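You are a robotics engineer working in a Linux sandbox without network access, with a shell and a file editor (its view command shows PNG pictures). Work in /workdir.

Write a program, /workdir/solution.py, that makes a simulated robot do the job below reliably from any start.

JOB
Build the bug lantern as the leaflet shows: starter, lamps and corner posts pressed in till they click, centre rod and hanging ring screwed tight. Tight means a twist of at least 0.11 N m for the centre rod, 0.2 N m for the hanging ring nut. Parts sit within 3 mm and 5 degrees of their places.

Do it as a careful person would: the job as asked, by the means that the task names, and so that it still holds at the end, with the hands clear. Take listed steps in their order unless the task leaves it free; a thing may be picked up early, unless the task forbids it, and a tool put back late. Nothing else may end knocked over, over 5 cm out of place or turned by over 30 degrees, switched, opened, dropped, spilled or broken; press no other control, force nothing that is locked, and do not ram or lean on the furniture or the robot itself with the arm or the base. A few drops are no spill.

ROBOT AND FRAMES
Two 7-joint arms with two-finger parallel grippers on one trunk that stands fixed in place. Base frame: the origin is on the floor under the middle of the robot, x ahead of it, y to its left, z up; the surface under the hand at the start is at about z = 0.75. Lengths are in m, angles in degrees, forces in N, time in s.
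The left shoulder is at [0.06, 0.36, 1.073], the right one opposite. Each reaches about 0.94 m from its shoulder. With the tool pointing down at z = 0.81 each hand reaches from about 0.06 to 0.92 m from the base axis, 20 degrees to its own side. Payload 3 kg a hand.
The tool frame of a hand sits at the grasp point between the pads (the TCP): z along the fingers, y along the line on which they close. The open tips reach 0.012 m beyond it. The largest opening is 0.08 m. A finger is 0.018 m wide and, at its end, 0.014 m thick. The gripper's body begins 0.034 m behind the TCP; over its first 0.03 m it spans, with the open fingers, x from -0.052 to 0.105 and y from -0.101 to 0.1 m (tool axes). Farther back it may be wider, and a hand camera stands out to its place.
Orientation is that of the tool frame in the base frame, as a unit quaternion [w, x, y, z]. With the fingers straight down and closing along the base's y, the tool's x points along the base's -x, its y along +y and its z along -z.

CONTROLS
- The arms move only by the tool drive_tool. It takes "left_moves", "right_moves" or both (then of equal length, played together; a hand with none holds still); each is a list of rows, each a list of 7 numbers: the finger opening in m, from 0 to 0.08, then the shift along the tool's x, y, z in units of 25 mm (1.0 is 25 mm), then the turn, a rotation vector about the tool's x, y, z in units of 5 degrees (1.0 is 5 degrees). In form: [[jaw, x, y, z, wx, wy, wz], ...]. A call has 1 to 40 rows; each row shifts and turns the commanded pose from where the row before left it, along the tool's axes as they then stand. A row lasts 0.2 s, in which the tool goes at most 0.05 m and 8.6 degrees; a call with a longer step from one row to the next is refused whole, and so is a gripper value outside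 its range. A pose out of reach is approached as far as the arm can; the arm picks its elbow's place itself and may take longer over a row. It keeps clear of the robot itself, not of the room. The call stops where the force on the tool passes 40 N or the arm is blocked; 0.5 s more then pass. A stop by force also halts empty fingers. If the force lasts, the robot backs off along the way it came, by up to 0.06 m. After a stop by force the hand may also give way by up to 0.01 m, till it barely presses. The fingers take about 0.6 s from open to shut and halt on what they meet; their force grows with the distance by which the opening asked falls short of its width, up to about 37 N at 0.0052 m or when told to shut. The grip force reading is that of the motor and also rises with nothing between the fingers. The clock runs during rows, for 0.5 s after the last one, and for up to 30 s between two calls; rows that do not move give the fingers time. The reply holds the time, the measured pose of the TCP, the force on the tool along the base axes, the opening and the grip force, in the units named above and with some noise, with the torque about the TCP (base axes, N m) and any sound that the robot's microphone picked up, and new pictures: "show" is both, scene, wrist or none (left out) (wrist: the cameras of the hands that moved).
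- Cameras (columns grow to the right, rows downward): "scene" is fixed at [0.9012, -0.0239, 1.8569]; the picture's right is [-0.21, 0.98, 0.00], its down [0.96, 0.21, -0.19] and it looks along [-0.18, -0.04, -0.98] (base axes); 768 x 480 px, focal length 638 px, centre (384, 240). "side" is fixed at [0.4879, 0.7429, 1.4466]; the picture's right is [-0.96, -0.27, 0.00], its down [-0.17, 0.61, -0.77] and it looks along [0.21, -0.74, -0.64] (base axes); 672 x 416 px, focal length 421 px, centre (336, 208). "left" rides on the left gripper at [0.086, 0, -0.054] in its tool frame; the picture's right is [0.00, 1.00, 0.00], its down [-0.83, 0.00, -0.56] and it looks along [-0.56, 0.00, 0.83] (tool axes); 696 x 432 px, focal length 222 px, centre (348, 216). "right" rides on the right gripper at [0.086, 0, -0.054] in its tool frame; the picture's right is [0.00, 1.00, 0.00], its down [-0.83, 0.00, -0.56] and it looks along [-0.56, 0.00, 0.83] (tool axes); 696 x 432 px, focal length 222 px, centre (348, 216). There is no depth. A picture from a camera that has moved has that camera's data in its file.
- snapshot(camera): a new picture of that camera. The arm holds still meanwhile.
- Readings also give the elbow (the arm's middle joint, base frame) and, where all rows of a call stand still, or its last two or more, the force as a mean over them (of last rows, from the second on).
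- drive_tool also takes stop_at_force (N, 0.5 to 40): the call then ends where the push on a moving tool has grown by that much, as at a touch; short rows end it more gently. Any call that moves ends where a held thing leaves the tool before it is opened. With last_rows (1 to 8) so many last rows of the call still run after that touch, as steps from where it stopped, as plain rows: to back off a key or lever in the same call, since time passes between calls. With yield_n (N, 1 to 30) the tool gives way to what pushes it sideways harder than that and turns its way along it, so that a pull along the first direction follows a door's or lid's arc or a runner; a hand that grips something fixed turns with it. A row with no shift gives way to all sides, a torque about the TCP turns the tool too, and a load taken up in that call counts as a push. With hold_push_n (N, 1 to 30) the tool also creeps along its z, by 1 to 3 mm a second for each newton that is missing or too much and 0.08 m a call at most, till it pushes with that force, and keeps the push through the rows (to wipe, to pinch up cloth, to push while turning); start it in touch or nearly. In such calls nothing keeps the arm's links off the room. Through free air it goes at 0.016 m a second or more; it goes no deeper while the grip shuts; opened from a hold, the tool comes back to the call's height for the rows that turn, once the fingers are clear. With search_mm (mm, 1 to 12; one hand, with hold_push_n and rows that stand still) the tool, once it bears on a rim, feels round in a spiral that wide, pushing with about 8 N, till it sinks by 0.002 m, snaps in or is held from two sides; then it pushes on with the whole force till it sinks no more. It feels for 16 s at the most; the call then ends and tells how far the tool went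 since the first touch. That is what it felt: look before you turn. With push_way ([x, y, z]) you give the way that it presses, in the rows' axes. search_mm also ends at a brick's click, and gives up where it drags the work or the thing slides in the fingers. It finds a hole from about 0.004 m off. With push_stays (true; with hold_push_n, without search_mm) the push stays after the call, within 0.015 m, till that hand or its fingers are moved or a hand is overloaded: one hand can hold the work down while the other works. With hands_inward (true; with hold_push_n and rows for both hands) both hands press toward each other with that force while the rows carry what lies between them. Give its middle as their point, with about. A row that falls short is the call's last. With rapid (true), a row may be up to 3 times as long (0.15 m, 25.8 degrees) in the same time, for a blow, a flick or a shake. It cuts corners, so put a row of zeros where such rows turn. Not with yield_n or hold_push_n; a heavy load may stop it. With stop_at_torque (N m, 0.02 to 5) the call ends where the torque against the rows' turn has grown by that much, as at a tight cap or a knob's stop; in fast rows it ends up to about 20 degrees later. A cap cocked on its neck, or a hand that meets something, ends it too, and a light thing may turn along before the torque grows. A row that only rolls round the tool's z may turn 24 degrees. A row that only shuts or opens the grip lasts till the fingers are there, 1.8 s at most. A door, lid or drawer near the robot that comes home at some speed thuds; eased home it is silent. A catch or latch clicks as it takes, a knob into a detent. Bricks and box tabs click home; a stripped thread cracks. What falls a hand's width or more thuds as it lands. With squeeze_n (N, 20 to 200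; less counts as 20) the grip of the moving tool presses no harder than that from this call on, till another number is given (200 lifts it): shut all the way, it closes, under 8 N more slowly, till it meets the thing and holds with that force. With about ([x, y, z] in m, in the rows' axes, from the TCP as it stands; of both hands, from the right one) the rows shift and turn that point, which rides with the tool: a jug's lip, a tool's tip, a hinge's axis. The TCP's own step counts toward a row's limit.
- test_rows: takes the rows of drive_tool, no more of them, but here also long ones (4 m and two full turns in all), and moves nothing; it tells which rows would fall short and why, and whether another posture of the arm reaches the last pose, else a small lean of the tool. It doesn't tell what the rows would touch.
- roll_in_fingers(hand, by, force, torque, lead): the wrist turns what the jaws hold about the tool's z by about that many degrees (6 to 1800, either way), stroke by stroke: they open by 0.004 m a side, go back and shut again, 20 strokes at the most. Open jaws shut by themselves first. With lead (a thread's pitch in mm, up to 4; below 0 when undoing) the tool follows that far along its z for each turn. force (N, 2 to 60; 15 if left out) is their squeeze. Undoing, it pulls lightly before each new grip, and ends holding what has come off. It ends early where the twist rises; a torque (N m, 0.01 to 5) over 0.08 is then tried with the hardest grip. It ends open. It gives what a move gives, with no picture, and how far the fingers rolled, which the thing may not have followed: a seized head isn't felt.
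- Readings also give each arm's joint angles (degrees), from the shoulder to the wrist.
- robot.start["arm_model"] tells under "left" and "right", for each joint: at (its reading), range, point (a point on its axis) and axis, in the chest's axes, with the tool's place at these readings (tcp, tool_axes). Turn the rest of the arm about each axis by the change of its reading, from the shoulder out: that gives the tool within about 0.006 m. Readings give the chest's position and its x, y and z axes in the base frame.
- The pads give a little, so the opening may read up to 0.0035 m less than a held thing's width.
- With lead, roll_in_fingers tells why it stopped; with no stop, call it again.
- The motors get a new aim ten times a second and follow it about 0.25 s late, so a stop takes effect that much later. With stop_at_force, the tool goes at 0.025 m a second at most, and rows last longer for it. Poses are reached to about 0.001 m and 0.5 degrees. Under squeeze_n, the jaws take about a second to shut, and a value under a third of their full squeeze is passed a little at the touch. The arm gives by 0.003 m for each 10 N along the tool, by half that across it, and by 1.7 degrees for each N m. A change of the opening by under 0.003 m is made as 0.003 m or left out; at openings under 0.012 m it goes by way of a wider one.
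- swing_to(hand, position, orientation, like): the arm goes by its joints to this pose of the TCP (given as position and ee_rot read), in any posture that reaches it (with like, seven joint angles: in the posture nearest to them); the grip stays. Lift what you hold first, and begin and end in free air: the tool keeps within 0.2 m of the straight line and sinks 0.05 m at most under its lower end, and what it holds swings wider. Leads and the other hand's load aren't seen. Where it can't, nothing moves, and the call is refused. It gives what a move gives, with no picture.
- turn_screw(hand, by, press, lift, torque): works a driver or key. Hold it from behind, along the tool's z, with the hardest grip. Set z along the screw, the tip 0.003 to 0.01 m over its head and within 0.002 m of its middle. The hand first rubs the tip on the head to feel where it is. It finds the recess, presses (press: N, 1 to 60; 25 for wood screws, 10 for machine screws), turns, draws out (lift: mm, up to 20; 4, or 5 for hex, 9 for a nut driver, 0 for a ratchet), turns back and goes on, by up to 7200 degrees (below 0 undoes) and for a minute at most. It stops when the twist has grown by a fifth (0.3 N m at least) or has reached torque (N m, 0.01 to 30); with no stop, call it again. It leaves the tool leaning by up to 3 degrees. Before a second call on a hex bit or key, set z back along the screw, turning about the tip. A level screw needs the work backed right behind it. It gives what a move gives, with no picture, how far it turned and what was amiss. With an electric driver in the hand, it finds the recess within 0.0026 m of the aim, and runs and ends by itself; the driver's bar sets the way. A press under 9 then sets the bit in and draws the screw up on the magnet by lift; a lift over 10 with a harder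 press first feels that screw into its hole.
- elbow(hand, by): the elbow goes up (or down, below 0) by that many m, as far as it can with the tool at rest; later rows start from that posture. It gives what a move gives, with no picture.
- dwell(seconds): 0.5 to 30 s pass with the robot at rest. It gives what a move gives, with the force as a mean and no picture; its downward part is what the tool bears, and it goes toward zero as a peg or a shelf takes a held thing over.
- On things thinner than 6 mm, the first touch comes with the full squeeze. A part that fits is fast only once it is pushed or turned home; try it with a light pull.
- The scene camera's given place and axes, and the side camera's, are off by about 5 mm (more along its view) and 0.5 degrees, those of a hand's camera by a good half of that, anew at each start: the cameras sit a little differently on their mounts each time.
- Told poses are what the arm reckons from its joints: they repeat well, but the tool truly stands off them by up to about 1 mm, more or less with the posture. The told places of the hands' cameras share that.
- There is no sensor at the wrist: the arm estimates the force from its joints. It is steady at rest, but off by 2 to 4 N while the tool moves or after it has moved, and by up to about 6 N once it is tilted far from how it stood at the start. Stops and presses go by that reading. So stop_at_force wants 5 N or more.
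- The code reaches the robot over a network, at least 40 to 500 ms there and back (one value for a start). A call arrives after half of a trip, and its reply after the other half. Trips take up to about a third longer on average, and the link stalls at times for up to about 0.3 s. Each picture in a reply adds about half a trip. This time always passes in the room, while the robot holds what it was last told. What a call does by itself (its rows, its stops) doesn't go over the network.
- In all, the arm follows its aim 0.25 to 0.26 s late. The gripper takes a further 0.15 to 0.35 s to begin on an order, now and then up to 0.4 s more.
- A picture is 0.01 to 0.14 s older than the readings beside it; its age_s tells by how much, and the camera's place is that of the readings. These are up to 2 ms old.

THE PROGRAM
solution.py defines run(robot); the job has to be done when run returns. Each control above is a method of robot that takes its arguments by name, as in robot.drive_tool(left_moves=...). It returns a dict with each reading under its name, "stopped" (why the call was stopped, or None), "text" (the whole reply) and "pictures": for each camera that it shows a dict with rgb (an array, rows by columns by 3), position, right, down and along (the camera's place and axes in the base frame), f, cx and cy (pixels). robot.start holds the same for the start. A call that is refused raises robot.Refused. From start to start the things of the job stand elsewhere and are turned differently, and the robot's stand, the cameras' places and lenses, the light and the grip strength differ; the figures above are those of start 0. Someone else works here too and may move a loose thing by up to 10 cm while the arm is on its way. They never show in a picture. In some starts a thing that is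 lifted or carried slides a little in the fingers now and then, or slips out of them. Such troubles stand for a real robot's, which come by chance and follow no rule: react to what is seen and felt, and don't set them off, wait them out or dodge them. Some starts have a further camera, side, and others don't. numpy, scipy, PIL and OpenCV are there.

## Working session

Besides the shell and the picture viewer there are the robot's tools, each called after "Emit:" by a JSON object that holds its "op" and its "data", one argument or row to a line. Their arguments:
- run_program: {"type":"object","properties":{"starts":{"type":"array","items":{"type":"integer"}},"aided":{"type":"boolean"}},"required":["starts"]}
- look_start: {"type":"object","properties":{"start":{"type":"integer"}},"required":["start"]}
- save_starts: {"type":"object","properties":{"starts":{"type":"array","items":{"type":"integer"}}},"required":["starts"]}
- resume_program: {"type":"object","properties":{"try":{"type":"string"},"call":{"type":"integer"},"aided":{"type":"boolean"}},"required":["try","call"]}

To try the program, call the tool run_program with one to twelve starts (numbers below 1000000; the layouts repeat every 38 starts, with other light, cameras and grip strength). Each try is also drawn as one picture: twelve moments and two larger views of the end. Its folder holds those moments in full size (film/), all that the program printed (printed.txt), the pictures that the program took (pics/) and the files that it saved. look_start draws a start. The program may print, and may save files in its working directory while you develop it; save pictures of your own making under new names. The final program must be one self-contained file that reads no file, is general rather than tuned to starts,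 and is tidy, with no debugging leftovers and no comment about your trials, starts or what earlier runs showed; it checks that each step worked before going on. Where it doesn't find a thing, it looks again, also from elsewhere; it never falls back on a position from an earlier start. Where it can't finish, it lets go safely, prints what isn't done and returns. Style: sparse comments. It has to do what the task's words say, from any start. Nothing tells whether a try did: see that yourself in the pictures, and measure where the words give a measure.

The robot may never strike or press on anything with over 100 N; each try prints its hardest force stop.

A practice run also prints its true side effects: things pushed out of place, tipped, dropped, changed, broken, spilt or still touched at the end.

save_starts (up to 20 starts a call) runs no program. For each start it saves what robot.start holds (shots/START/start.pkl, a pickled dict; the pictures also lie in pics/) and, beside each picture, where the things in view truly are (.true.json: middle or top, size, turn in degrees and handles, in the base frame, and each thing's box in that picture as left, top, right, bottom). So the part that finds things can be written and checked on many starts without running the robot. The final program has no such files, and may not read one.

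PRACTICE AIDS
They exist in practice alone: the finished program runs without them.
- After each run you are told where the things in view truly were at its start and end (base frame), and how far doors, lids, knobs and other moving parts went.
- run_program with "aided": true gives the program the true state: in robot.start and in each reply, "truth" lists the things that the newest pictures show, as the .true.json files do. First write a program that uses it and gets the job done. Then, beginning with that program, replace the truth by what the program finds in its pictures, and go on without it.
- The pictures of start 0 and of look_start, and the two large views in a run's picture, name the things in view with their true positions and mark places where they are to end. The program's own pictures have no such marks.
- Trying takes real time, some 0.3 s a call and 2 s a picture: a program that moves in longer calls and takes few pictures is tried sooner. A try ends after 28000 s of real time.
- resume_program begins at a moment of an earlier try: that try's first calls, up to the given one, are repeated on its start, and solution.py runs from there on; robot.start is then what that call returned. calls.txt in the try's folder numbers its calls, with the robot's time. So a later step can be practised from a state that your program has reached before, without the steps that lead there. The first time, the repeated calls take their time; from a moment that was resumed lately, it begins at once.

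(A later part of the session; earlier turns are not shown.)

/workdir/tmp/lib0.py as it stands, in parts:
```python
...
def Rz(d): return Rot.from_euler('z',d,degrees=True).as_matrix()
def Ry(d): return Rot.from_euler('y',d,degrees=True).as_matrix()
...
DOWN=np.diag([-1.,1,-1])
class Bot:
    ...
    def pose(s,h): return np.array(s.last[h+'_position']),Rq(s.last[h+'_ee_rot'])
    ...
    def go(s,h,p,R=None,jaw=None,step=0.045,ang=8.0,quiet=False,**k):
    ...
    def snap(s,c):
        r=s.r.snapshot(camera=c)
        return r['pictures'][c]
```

Emit:
{"op": "run_program", "data": {
  "starts": [3],
  "aided": true
}}

```text
start 3: the program ran to its end; ended at 27 s after 25 calls; force stops 0; side effects: none; picture: runs/004_start3/film.png
truly, at the start (base frame, m): bug lantern base middle [0.693, 0.056, 0.773], turned -91.0 degrees; guard panel middle [0.668, 0.458, 0.806], turned 0.0 degrees; guard panel middle [0.668, 0.408, 0.806], turned 0.0 degrees; guard panel middle [0.668, 0.358, 0.806], turned 0.0 degrees; guard panel middle [0.668, 0.308, 0.806], turned 0.0 degrees; wire grid middle [0.668, 0.254, 0.804], turned 0.0 degrees; wire grid middle [0.668, 0.204, 0.804], turned 0.0 degrees; lantern roof middle [0.685, -0.162, 0.772], turned 0.0 degrees; corner post middle [0.795, 0.21, 0.814], turned 0.0 degrees; corner post middle [0.795, 0.29, 0.814], turned 0.0 degrees; corner post middle [0.795, 0.37, 0.814], turned 0.0 degrees; corner post middle [0.795, 0.45, 0.814], turned 0.0 degrees; violet lamp middle [0.874, -0.203, 0.758], turned -99.0 degrees; violet lamp middle [0.879, -0.329, 0.758], turned -112.0 degrees; lamp starter middle [0.62, -0.355, 0.771], turned 0.0 degrees; centre rod middle [0.805, -0.275, 0.834], turned 0.0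 degrees
truly, at the end (base frame, m): bug lantern base middle [0.693, 0.056, 0.773], turned -91.0 degrees; guard panel middle [0.668, 0.458, 0.806], turned 0.0 degrees; guard panel middle [0.668, 0.408, 0.806], turned 0.0 degrees; guard panel middle [0.668, 0.358, 0.806], turned 0.0 degrees; guard panel middle [0.668, 0.308, 0.806], turned 0.0 degrees; wire grid middle [0.668, 0.254, 0.804], turned 0.0 degrees; wire grid middle [0.668, 0.204, 0.804], turned 0.0 degrees; lantern roof middle [0.685, -0.162, 0.772], turned 0.0 degrees; corner post middle [0.795, 0.21, 0.814], turned 0.0 degrees; corner post middle [0.795, 0.29, 0.814], turned 0.0 degrees; corner post middle [0.795, 0.37, 0.814], turned 0.0 degrees; corner post middle [0.795, 0.45, 0.814], turned 0.0 degrees; violet lamp middle [0.874, -0.203, 0.758], turned -99.0 degrees; violet lamp middle [0.879, -0.329, 0.758], turned -112.0 degrees; lamp starter middle [0.62, -0.355, 0.771], turned 0.0 degrees; centre rod middle [0.805, -0.275, 0.834], turned 0.0 degrees
 'right_grasp_force', 'right_joint angles', 'right_elbow', "left joints allow a turn about the tool's z of", 'chest position', 'chest axes', 'truth', 'pictures'])
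t3.7 left [0.8502 0.25   1.0807] err [0.2 0.  0.7] 0.08 F [0.2, -0.8, -0.7] T [0.13, -0.3, 0.03] gap 0.0801 0.1 J [5.8, 32.8, 3.9, 79.0, -12.5, 42.5, 21.3] stop None []
t5.3 left [0.9365 0.2848 1.0539] err [-61.2 -22.5  18.6] 0.18 F [1.9, -1.7, -1.4] T [0.16, -0.22, 0.03] gap 0.0801 0.1 J [4.7, 64.2, 3.8, 28.7, -9.6, 60.6, 13.9] stop None []
t6.8 left [0.9363 0.2836 1.054 ] err [-71.1  77.9  18.7] 0.18 F [1.8, -1.7, -0.6] T [0.14, -0.06, -0.03] gap 0.0801 0.0 J [4.8, 64.6, 3.7, 28.1, -9.5, 60.9, 13.9] stop None []
t8.4 left [0.936  0.2807 1.0531] err [-81.1 176.6  17.8] 0.26 F [2.2, -2.4, -0.4] T [0.2, 0.01, -0.01] gap 0.0801 0.2 J [5.2, 66.3, 3.5, 25.1, -9.4, 62.2, 13.9] stop None []
t9.9 left [0.9362 0.2778 1.053 ] err [-90.6 275.2  17.7] 0.32 F [2.5, -2.3, -0.1] T [0.27, 0.02, -0.01] gap 0.0801 0.0 J [5.5, 64.8, 2.8, 27.9, -8.9, 60.8, 14.2] stop None []
t11.3 left [0.9356 0.2669 1.0493] err [-48.  268.1  93.8] 0.35 F [1.5, -1.2, 0.4] T [0.23, -0.04, -0.05] gap 0.0801 0.1 J [6.5, 66.0, 2.0, 26.2, -8.4, 61.3, 14.8] stop None []
t12.7 left [0.9352 0.2601 1.0444] err [-38.8 159.7  88.9] 0.32 F [1.6, -1.4, 0.3] T [0.35, -0.1, -0.05] gap 0.0801 0.0 J [7.5, 64.8, 0.0, 29.1, -6.8, 59.6, 15.2] stop None []
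t14.3 left [0.9361 0.2534 1.0342] err [-28.2  51.4  78.7] 0.21 F [0.4, -2.5, 0.3] T [0.35, -0.22, 0.06] gap 0.0801 0.0 J [8.2, 66.9, -0.6, 26.6, -6.4, 60.1, 15.6] stop None []
t16.2 left [0.9464 0.2871 0.9814] err [ -8.2 -16.5  25.9] 0.35 F [1.6, -2.3, 0.3] T [0.2, -0.13, 0.07] gap 0.0801 0.1 J [6.3, 71.0, -2.9, 27.1, -2.9, 55.1, 12.6] stop None []
t18.8 left [0.8884 0.1435 0.9402] err [ 0.4 -0.2  0. ] 0.05 F [0.7, -1.9, -0.3] T [0.31, -0.16, -0.05] gap 0.0801 0.1 J [21.5, 56.0, -9.5, 60.4, -3.9, 39.0, 26.0] stop None []
t20.7 left [0.8944 0.0682 0.9402] err [-7.7 72.6  0. ] 0.18 F [-0.7, -3.0, -0.6] T [0.48, -0.34, 0.17] gap 0.0801 0.0 J [24.1, 72.9, -9.8, 29.2, -4.0, 54.2, 30.6] stop None []
t23.5 left [0.8504 0.0997 1.05  ] err [ 0.4 -0.3  0. ] 0.14 F [1.4, -1.2, -0.2] T [0.3, -0.08, -0.06] gap 0.0801 0.1 J [26.8, 43.7, -10.6, 65.8, -5.8, 46.7, 29.2] stop None []
t26.1 left [0.6006 0.3015 1.051 ] err [0.6 1.5 1. ] 0.43 F [0.4, -0.5, 2.6] T [0.3, -0.24, -0.09] gap 0.0801 0.0 J [16.6, 0.5, -10.4, 121.1, -0.2, 58.3, 6.2] stop None []
dict_keys(['stopped', 'text', 'taken', 'truth', 'pictures']) taken
```

```bash
cd /workdir; ls runs/004_start3 runs/004_start3/*/; head -c 2500 runs/004_start3/printed.txt; head -5 runs/004_start3/calls.txt
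```

```text
runs/004_start3:
calls.txt
film
film.png
pics
printed.txt
solution.py

runs/004_start3/film/:
00_0s.png
01_5s.png
02_5s.png
03_11s.png
04_11s.png
05_17s.png
06_17s.png
07_24s.png
08_24s.png
09_26s.png
10_26s.png
11_27s.png

runs/004_start3/pics/:
000_left.json
000_left.png
000_right.json
000_right.png
000_scene.json
000_scene.png
000_side.json
000_side.png
005_left.json
005_left.png
007_left.json
007_left.png
009_left.json
009_left.png
011_left.json
011_left.png
014_left.json
014_left.png
016_left.json
016_left.png
018_left.json
018_left.png
020_left.json
020_left.png
023_left.json
023_left.png
025_left.json
025_left.png
029_scene.json
029_scene.png
['Refused', 'start']
t2.0 left [0.6999 0.2    1.08  ] err [-0.1  0.   0. ] 0.23 F [-1.6, -1.8, 1.4] T [0.19, -0.12, -0.1] gap 0.0801 0.0 J [5.5, 19.8, 10.0, 90.7, -3.5, 69.9, 16.1] stop None []
time_s: 2.0
left_position: [0.6999, 0.2, 1.08]
left_ee_rot: [-0.002, 0.0, 1.0, 0.0]
left_wrist_force: [-1.6, -1.8, 1.4]
left_torque: [0.19, -0.12, -0.1]
left_finger_gap: 0.0801
left_grasp_force: 0.0
left_joint angles: [5.5, 19.8, 10.0, 90.7, -3.5, 69.9, 16.1]
left_elbow: [0.241, 0.3278, 1.3433]
right_position: [0.5325, -0.1474, 1.038]
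right_ee_rot: [0.001, 0.001, 1.0, 0.0]
right_wrist_force: [0.7, -0.2, 0.2]
right_torque: [-0.11, 0.19, -0.26]
right_finger_gap: 0.0801
right_grasp_force: 0.1
right_joint angles: [19.7, -2.9, 4.5, 127.1, 0.3, 55.7, 24.1]
right_elbow: [0.1198, -0.3319, 1.393]
left joints allow a turn about the tool's z of: [230.0, -110.0]
chest position: [-0.0001, 0.0, 1.073]
chest axes: [[1.0, 0.0, 0.0002], [0.0, 1.0, -0.0001], [-0.0002, 0.0001, 1.0]]
dict_keys(['stopped', 'text', 'time_s', 'left_position', 'left_ee_rot', 'left_wrist_force', 'left_torque', 'left_finger_gap', 'left_grasp_force', 'left_joint angles', 'left_elbow', 'right_position', 'right_ee_rot', 'right_wrist_force', 'right_torque', 'right_finger_gap', 'right_grasp_force', 'right_joint angles', 'right_elbow', "left joints allow a turn about the tool's z of", 'chest position', 'chest axes', 'truth', 'pictures'])
t3.7 left [0.8502 0.25   1.0807] err [0.2 0.  0.7] 0.08 F [0.2, -0.8, -0.7] T [0.13, -0.3, 0.03] gap 0.0801 0.1 J [5.8, 32.8, 3.9, 79.0, -12.5, 42.5, 21.3] stop None []
t5.3 left [0.9365 0.2848 1.0539] err [-61.2 -22.5  18.6] 0.18 F [1.9, -1.7, -1.4] T [0.16, -0.22, 0.03] gap 0.0801 0.1 J [4.7, 64.2, 3.8, 28.7, -9.6, 60.6, 13.9] stop None []
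t6.8 left [0.9363 0.2836 1.054 ] err [-71.1  77.9  18.7] 0.18 F [1.8, -1.7, -0.6] T [0.14, -0.06, -0.03] gap 0.0801 0.0 J [4.8, 64.6, 3.7, 28.1, -9.5, 60.9, 13.9] stop None []
t8.4 left [0.936  0.2807 1.0531] err [-81.1 176.6  17.8] 0.26 F [2.2, -2.4, -0.4] T [0.2, 0.01, -0.01] gap 0.0801 0.2 J [5.2, 66.3, 3.5, 25.1, -9.4, 62.2, 13.9] stop None []
t9.9 left [0.9362 0.2778 1.053 ] err [-90.6 275.2  17.7] 0.32 F [2.5, -2.3, -0.1] T [0.27, 0.02, -0.01] gap 0.0801 0.0 J [5.5, 64.8, 2.8, 27.9, -8.9, 60.8, 14.2] stop None []
t11.3 left [0.9356 0.2669 1.0493] err [-48.  268.1  93.8] 0.35 F [1.5, -1.2, 0.4] T [0.23, -0.04, -0.05] gap 0.0801 0.1 J [6.5, 66.0, 2.0, 26.2, -8.4, 61.3, 14.8] stop None []
t12.7 left [0.9352 0.2601 1.0444] err [-38.8 159.7  1 2.0 s drive_tool
2 3.7 s drive_tool
3 5.3 s drive_tool
4 5.7 s snapshot
5 6.8 s drive_tool
```

```bash
cd /workdir; python3 - <<'E'
import cv2,numpy as np
ims=[cv2.resize(cv2.imread(f'runs/004_start3/pics/{n:03d}_left.png')[::-1,::-1],None,fx=2,fy=2,interpolation=cv2.INTER_CUBIC) for n in (5,20,23)]
cv2.imwrite('tmp/a.png',np.vstack(ims[:2]))
E
```

```text
(no output)
```

View /workdir/tmp/a.png

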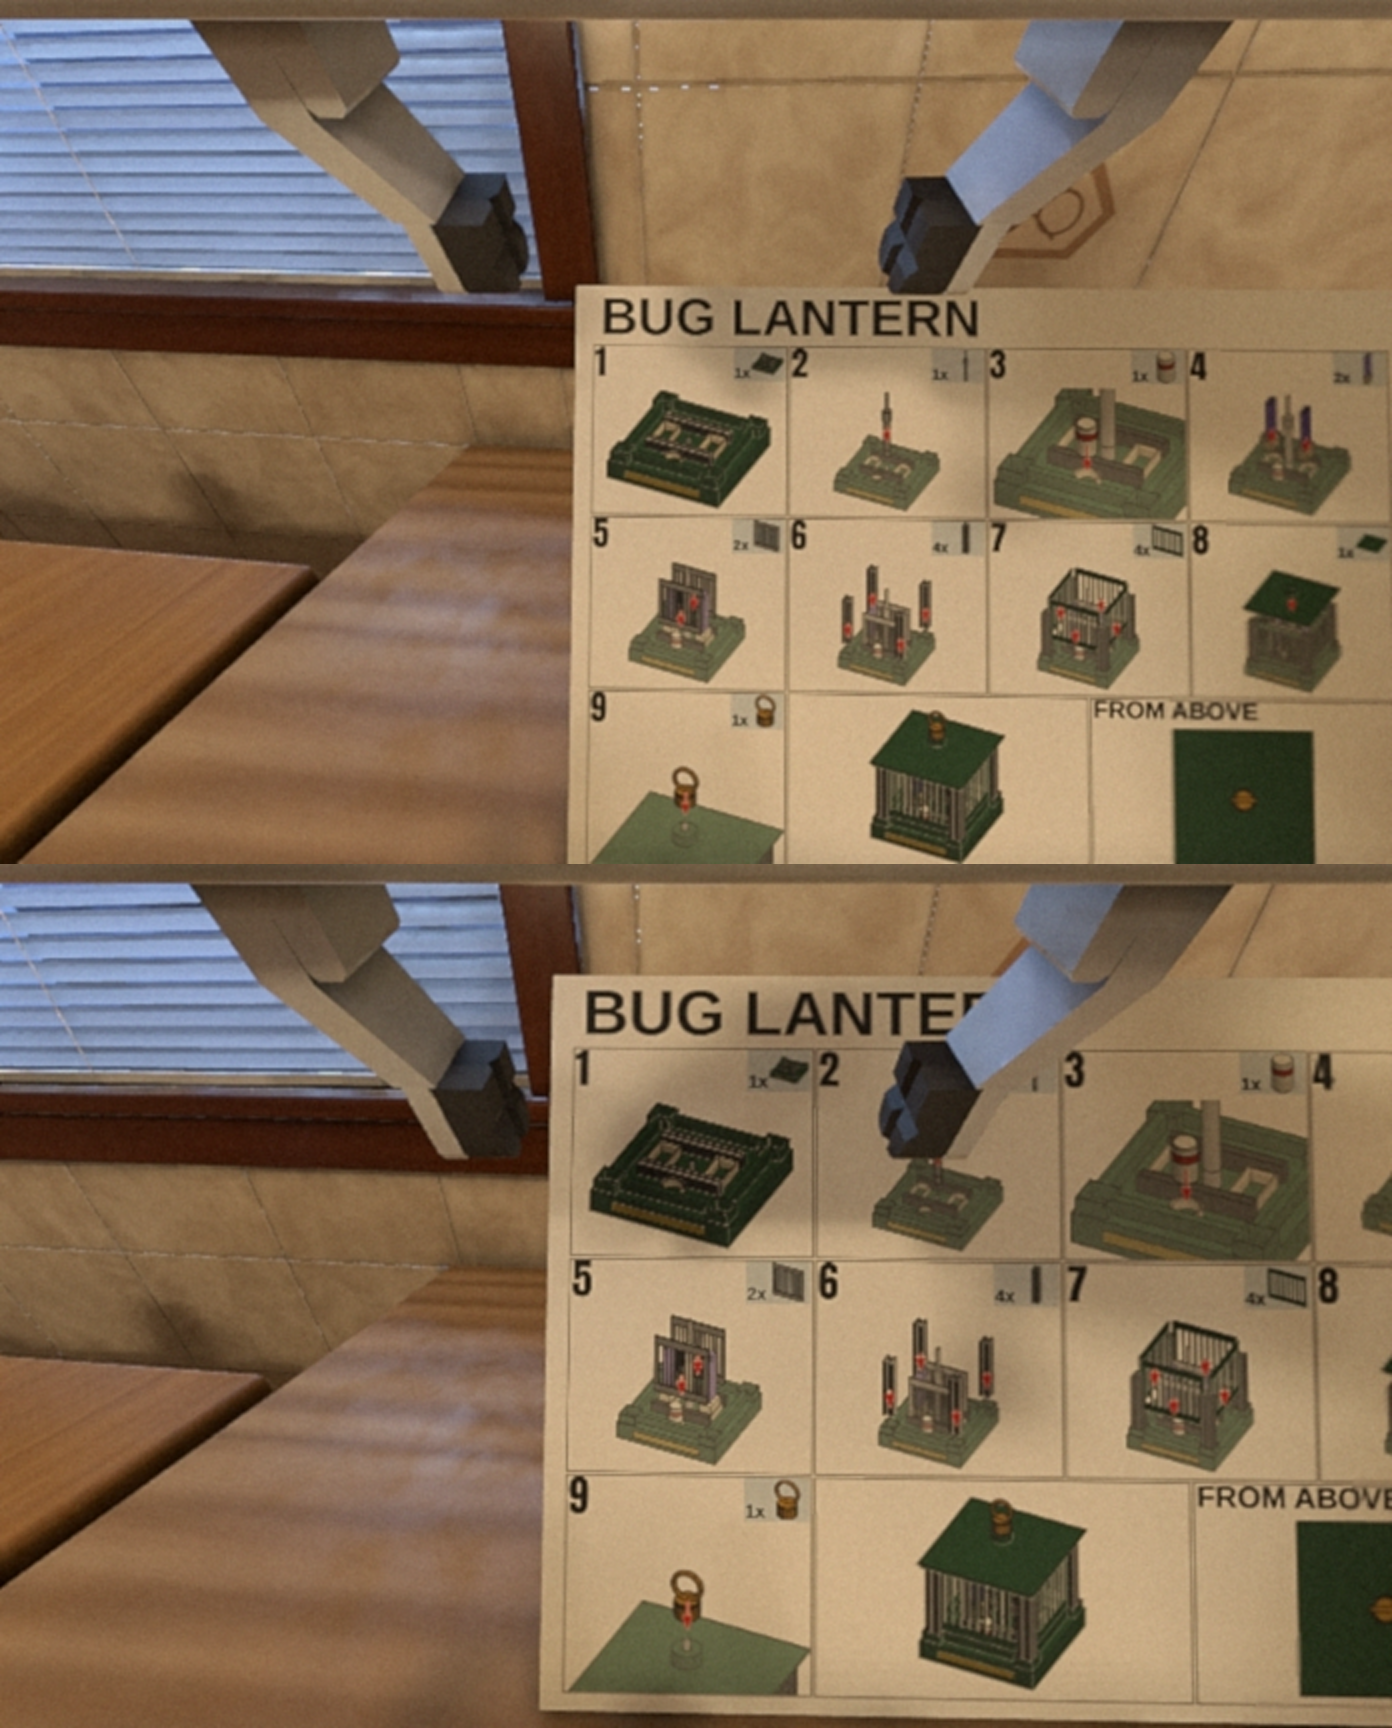

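```bash
cd /workdir; cat > tmp/kin.py <<'E'
def rodr(a,t):
    K=np.array([[0,-a[2],a[1]],[a[2],0,-a[0]],[-a[1],a[0],0]])
    return np.eye(3)+np.sin(t)*K+(1-np.cos(t))*K@K
class Kin:
    def __init__(s,start,h):
        m=start['arm_model'][h];c=np.array(start['chest position']);A=np.array(start['chest axes']).T
        s.q0=np.radians(m['at']);s.lim=np.radians(m['range'])
        s.P=np.array(m['point'])@A.T+c;s.W=np.array(m['axis'])@A.T;s.W/=np.linalg.norm(s.W,axis=1)[:,None]
        s.p=A@np.array(m['tcp'])+c;s.R=A@np.array(m['tool_axes']).T
    def fk(s,q):
        R=np.eye(3);t=np.zeros(3);P=[];W=[]
        for i in range(7):
            P.append(R@s.P[i]+t);W.append(R@s.W[i])
            Q=rodr(s.W[i],q[i]-s.q0[i]);t=t+R@(s.P[i]-Q@s.P[i]);R=R@Q
        return R@s.p+t,R@s.R,np.array(P),np.array(W)
    def ik(s,p,R,q,it=60):
        q=np.array(q,float);lo=s.lim[:,0]+0.03;hi=s.lim[:,1]-0.03;lo[3]=np.radians(30)
        for _ in range(it):
            x,Q,P,W=s.fk(q)
            e=np.r_[p-x,0.3*Rot.from_matrix(R@Q.T).as_rotvec()]
            if np.linalg.norm(e)<2e-4: return q,0.
            J=np.r_[np.cross(W,x-P).T,0.3*W.T]
            for k in range(2):
                d=J.T@np.linalg.solve(J@J.T+1e-4*np.eye(6),e)
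                bad=((q+d<lo)&(q<=lo+1e-6))|((q+d>hi)&(q>=hi-1e-6))
                if not bad.any():break
                J=J*(~bad)
            q=np.clip(q+d*min(1,0.3/(np.abs(d).max()+1e-9)),lo,hi)
        return q,np.linalg.norm(e)
E
cat tmp/lib0.py tmp/kin.py > solution.py; cat >> solution.py <<'E'
CAM=np.array([0.086,0,-0.054]);AL=np.array([-0.5625,0,0.8268])
def run(robot):
    b=Bot(robot);K={h:Kin(robot.start,h) for h in ('left','right')}
    log=[]
    def view(h,tag,tg,yaw,pitch,d,zmin,up=None):
        R=Rz(yaw)@Ry(pitch)@DOWN
        while True:
            p=np.array(tg)-R@AL*d-R@CAM
            if p[2]>=zmin:break
            d+=0.005
        q,e=K[h].ik(p,R,np.radians(b.last[h+'_joint angles']))
        if e>0: print('skip',tag,yaw,pitch,p,e);return
        if up:
            p0,R0=b.pose(h);b.go(h,[*p0[:2],up],quiet=True);b.go(h,[*p[:2],up],R,quiet=True)
        b.go(h,p,R)
        if b.last['stopped']:return
        pic=b.snap(h);pic.update(tag=tag,h=h,p=b.pose(h)[0],R=b.pose(h)[1],gap=b.last[h+'_finger_gap'],q=b.last[h+'_joint angles']);log.append(pic)
    B=[0.693,0.056,0.78]
    b.go('right',[0.5,-0.35,1.05],DOWN)
    h='left'
    b.go(h,[0.68,0.1,1.0],DOWN)
    for yaw,pitch,d,zm in [(0,0,0.2,0.9),(0,0,0.13,0.83),(0,30,0.14,0.83),(0,-25,0.15,0.84),(-45,0,0.16,0.86),(-90,0,0.15,0.85),(-90,30,0.15,0.85),(-135,0,0.18,0.88),(-180,0,0.15,0.84),(-180,30,0.14,0.84),(-180,-25,0.16,0.85),(-90,0,0.22,0.93),(0,0,0.25,0.93),(60,0,0.2,0.9),(90,0,0.16,0.86)]:
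        view(h,'base',B,yaw,pitch,d,zm)
    b.go(h,[0.68,0.1,1.0],DOWN)
    for tg in ([0.795,0.21,0.86],[0.795,0.37,0.86],[0.668,0.23,0.84],[0.668,0.4,0.84]):
      for yaw,pitch in [(0,0),(0,30),(-60,0),(60,0),(0,-20)]:
        view(h,'trayL',tg,yaw,pitch,0.12,0.91)
    view(h,'trayL',[0.668,0.204,0.80],80,-15,0.12,0.90)
    b.go(h,[0.6,0.4,1.05],DOWN)
    h='right'
    for tg,zm,L in (([0.685,-0.162,0.78],0.83,[(0,0),(0,30),(0,-30)]),([0.62,-0.355,0.775],0.81,[(0,0),(0,-35),(90,0)]),([0.745,-0.305,0.765],0.81,[(0,0),(0,25),(0,-35),(30,-30)]),([0.805,-0.275,0.9],0.94,[(0,0),(0,-30),(60,-20)]),([0.874,-0.203,0.76],0.80,[(0,-30),(20,-20)]),([0.879,-0.329,0.76],0.80,[(0,-30),(0,-20)])):
      for yaw,pitch in L:
        view(h,'trayR',tg,yaw,pitch,0.12,zm if tg[0]<0.7 else 0.93,up=1.0 if (yaw,pitch)==L[0] else None)
    b.go(h,[0.6,-0.3,1.0],DOWN)
    for z,pitch in ((0.86,-45),(0.82,-45),(0.78,-35)):
        view(h,'rod',[0.805,-0.275,z],0,pitch,0.17,0.81)
    b.go(h,[0.6,-0.3,1.0],DOWN)
    pickle.dump(log,open('views.pkl','wb'))
E
```

```text
(no output)
```

Emit:
{"op": "run_program", "data": {
  "starts": [3],
  "aided": true
}}

```text
start 3: the program ran to its end; ended at 169 s after 120 calls; force stops 0; side effects: none; picture: runs/005_start3/film.png
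truly, at the start (base frame, m): bug lantern base middle [0.693, 0.056, 0.773], turned -91.0 degrees; guard panel middle [0.668, 0.458, 0.806], turned 0.0 degrees; guard panel middle [0.668, 0.408, 0.806], turned 0.0 degrees; guard panel middle [0.668, 0.358, 0.806], turned 0.0 degrees; guard panel middle [0.668, 0.308, 0.806], turned 0.0 degrees; wire grid middle [0.668, 0.254, 0.804], turned 0.0 degrees; wire grid middle [0.668, 0.204, 0.804], turned 0.0 degrees; lantern roof middle [0.685, -0.162, 0.772], turned 0.0 degrees; corner post middle [0.795, 0.21, 0.814], turned 0.0 degrees; corner post middle [0.795, 0.29, 0.814], turned 0.0 degrees; corner post middle [0.795, 0.37, 0.814], turned 0.0 degrees; corner post middle [0.795, 0.45, 0.814], turned 0.0 degrees; violet lamp middle [0.874, -0.203, 0.758], turned -99.0 degrees; violet lamp middle [0.879, -0.329, 0.758], turned -112.0 degrees; lamp starter middle [0.62, -0.355, 0.771], turned 0.0 degrees; centre rod middle [0.805, -0.275, 0.834], turned 0.0 degrees
truly, at the end (base frame, m): bug lantern base middle [0.693, 0.056, 0.773], turned -91.0 degrees; guard panel middle [0.668, 0.458, 0.806], turned 0.0 degrees; guard panel middle [0.668, 0.408, 0.806], turned 0.0 degrees; guard panel middle [0.668, 0.358, 0.806], turned 0.0 degrees; guard panel middle [0.668, 0.308, 0.806], turned 0.0 degrees; wire grid middle [0.668, 0.254, 0.804], turned 0.0 degrees; wire grid middle [0.668, 0.204, 0.804], turned 0.0 degrees; lantern roof middle [0.685, -0.162, 0.772], turned 0.0 degrees; corner post middle [0.795, 0.21, 0.814], turned 0.0 degrees; corner post middle [0.795, 0.29, 0.814], turned 0.0 degrees; corner post middle [0.795, 0.37, 0.814], turned 0.0 degrees; corner post middle [0.795, 0.45, 0.814], turned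 0.0 degrees; violet lamp middle [0.874, -0.203, 0.758], turned -99.0 degrees; violet lamp middle [0.879, -0.329, 0.758], turned -112.0 degrees; lamp starter middle [0.62, -0.355, 0.771], turned 0.0 degrees; centre rod middle [0.805, -0.275, 0.834], turned 0.0 degrees
, 61.6, 11.6, 40.5, -7.6, 103.5, 6.8] stop None []
skip trayR 0 -35 [ 0.42099246 -0.305       0.93145373] 0.0006685651492879905
t134.2 right [ 0.5282 -0.4289  0.9305] err [-0.5  1.  -0.3] 0.16 F [2.0, -0.5, -0.7] T [0.0, 0.22, -0.07] gap 0.0801 0.1 J [-31.1, -2.9, 24.5, 149.6, 67.4, 20.0, -98.2] stop None []
t139.7 right [ 0.8242 -0.2741  0.9446] err [ 0.7  0.9 -0.6] 0.20 F [0.2, -1.3, 0.7] T [0.1, 0.11, -0.15] gap 0.0801 0.1 J [-6.7, 51.4, 22.0, 61.9, -18.0, 69.7, 13.9] stop None []
t141.9 right [ 0.7982 -0.276   0.9486] err [-0.2 -1.   0.2] 0.41 F [1.5, -0.6, -1.1] T [-0.21, 0.03, -0.31] gap 0.0801 0.0 J [-9.9, 33.1, 16.8, 102.0, -32.5, 18.7, 30.0] stop None []
t144.8 right [ 0.8054 -0.2725  0.9488] err [-0.6  0.8 -0. ] 0.48 F [0.4, -0.1, -0.6] T [-0.07, 0.2, -0.06] gap 0.0801 0.1 J [-32.2, 49.1, 47.8, 85.3, -23.0, 47.7, -45.8] stop None []
t150.3 right [ 0.6148 -0.2026  0.9301] err [-0.5  0.4 -0. ] 0.23 F [1.6, -0.8, -0.3] T [0.06, 0.28, 0.06] gap 0.0801 0.3 J [-13.0, 13.3, 23.7, 133.4, -64.1, 10.6, 69.8] stop None []
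t152.2 right [ 0.7167 -0.261   0.9311] err [ 1.  -0.4 -0.5] 0.36 F [1.1, -0.2, -0.2] T [-0.07, 0.1, -0.22] gap 0.0801 0.0 J [-37.0, 32.7, 46.3, 114.0, -37.5, 27.5, 12.0] stop None []
t157.2 right [ 0.6207 -0.3292  0.9303] err [ 0.4 -0.2  0.2] 0.40 F [1.9, -0.1, -0.4] T [-0.02, 0.16, -0.25] gap 0.0801 0.1 J [-40.8, 13.7, 36.3, 136.8, -64.0, 5.3, 55.2] stop None []
t159.0 right [ 0.7099 -0.3289  0.9313] err [-0.6  0.1 -0.3] 0.18 F [0.3, -0.7, -0.9] T [-0.17, 0.14, -0.14] gap 0.0801 0.1 J [-41.5, 29.3, 44.7, 116.8, -43.8, 27.3, 32.6] stop None []
t161.0 right [ 0.6    -0.2993  1.    ] err [0.  0.7 0. ] 0.51 F [0.2, 0.7, -0.2] T [0.03, 0.16, -0.23] gap 0.0801 0.1 J [-61.8, 10.6, 69.6, 124.8, -12.5, 51.7, 15.2] stop None []
t163.0 right [ 0.737  -0.2763  0.9141] err [ 0.  -1.3 -0.3] 0.33 F [0.3, -0.2, 0.3] T [-0.22, 0.06, -0.18] gap 0.0801 0.0 J [-19.3, 31.6, 22.4, 108.3, -112.5, 9.1, 104.7] stop None []
t164.6 right [ 0.7366 -0.2757  0.874 ] err [-0.4 -0.7 -0.4] 0.32 F [0.7, 0.5, -1.4] T [-0.03, -0.11, -0.41] gap 0.0801 0.1 J [-23.1, 37.5, 27.4, 106.7, -121.6, 12.9, 109.9] stop None []
t166.2 right [ 0.7473 -0.274   0.8456] err [-0.2  1.   0.2] 0.14 F [1.1, -0.5, 0.7] T [-0.05, 0.01, -0.12] gap 0.0801 0.1 J [-19.5, 41.5, 22.9, 105.1, -89.2, 10.9, 79.1] stop None []
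t168.5 right [ 0.5998 -0.3006  0.9985] err [-0.2 -0.6 -1.5] 0.28 F [2.4, 0.2, 1.2] T [0.05, 0.23, -0.08] gap 0.0801 0.0 J [-62.7, 11.3, 70.7, 124.8, -13.5, 52.0, 15.9] stop None []
```

```bash
cd /workdir; cat > tmp/show.py <<'E'
import pickle,sys,cv2,numpy as np
V=pickle.load(open(sys.argv[1],'rb'));k=float(sys.argv[2]);cols=int(sys.argv[3])
x0,y0,x1,y1=map(int,sys.argv[4].split(','))
ims=[]
for i in map(int,sys.argv[5:]):
    im=V[i]['rgb'][y0:y1,x0:x1,::-1]
    im=(255*(im/255.)**0.7).astype(np.uint8)
    im=cv2.resize(im,None,fx=k,fy=k,interpolation=cv2.INTER_CUBIC);cv2.putText(im,str(i),(5,25),0,0.9,(0,255,255),2);ims.append(im)
while len(ims)%cols: ims.append(ims[0]*0)
cv2.imwrite('/workdir/tmp/a.jpg',np.vstack([np.hstack(ims[i:i+cols]) for i in range(0,len(ims),cols)]),[1,92])
E
python3 -c "
import pickle
V=pickle.load(open('runs/005_start3/views.pkl','rb'))
print([(i,v['tag']) for i,v in enumerate(V)])"; python3 tmp/show.py runs/005_start3/views.pkl 2 2 130,30,570,400 1 2 5 8
```

```text
[(0, 'base'), (1, 'base'), (2, 'base'), (3, 'base'), (4, 'base'), (5, 'base'), (6, 'base'), (7, 'base'), (8, 'base'), (9, 'base'), (10, 'base'), (11, 'base'), (12, 'base'), (13, 'trayL'), (14, 'trayL'), (15, 'trayL'), (16, 'trayL'), (17, 'trayL'), (18, 'trayL'), (19, 'trayL'), (20, 'trayL'), (21, 'trayL'), (22, 'trayL'), (23, 'trayL'), (24, 'trayL'), (25, 'trayL'), (26, 'trayL'), (27, 'trayL'), (28, 'trayL'), (29, 'trayL'), (30, 'trayL'), (31, 'trayL'), (32, 'trayR'), (33, 'trayR'), (34, 'trayR'), (35, 'trayR'), (36, 'trayR'), (37, 'trayR'), (38, 'trayR'), (39, 'trayR'), (40, 'trayR'), (41, 'trayR'), (42, 'trayR'), (43, 'trayR'), (44, 'trayR'), (45, 'trayR'), (46, 'trayR'), (47, 'trayR'), (48, 'rod'), (49, 'rod'), (50, 'rod')]
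```

View /workdir/tmp/a.jpg

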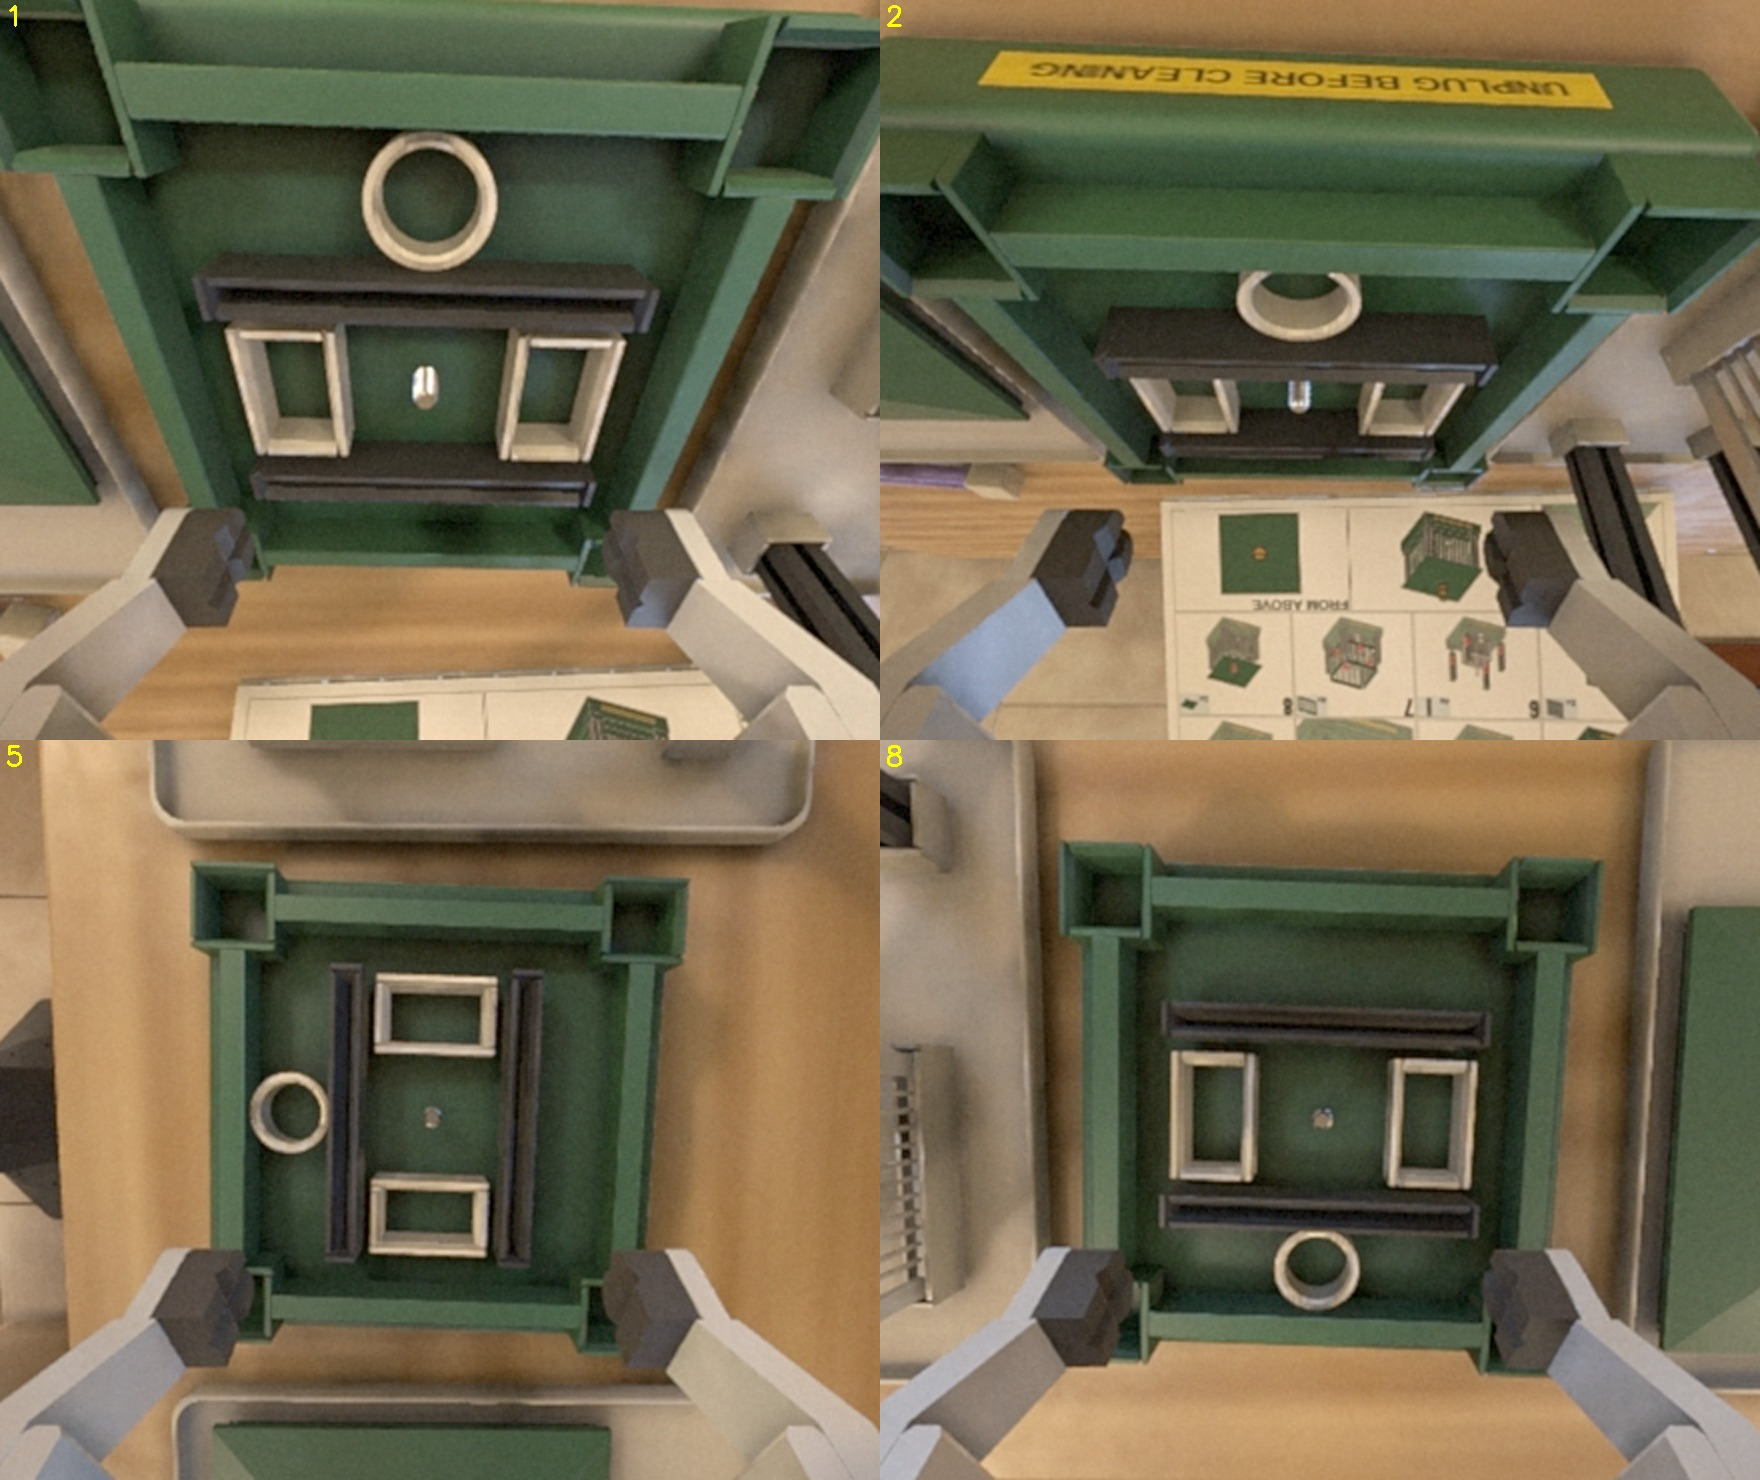

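```bash
cd /workdir; python3 tmp/show.py runs/005_start3/views.pkl 2 2 130,30,570,400 13 15 21 31; cp tmp/a.jpg tmp/b.jpg;  python3 tmp/show.py runs/005_start3/views.pkl 2 2 130,30,570,400 34 36 49 50
```

```text
(no output)
```

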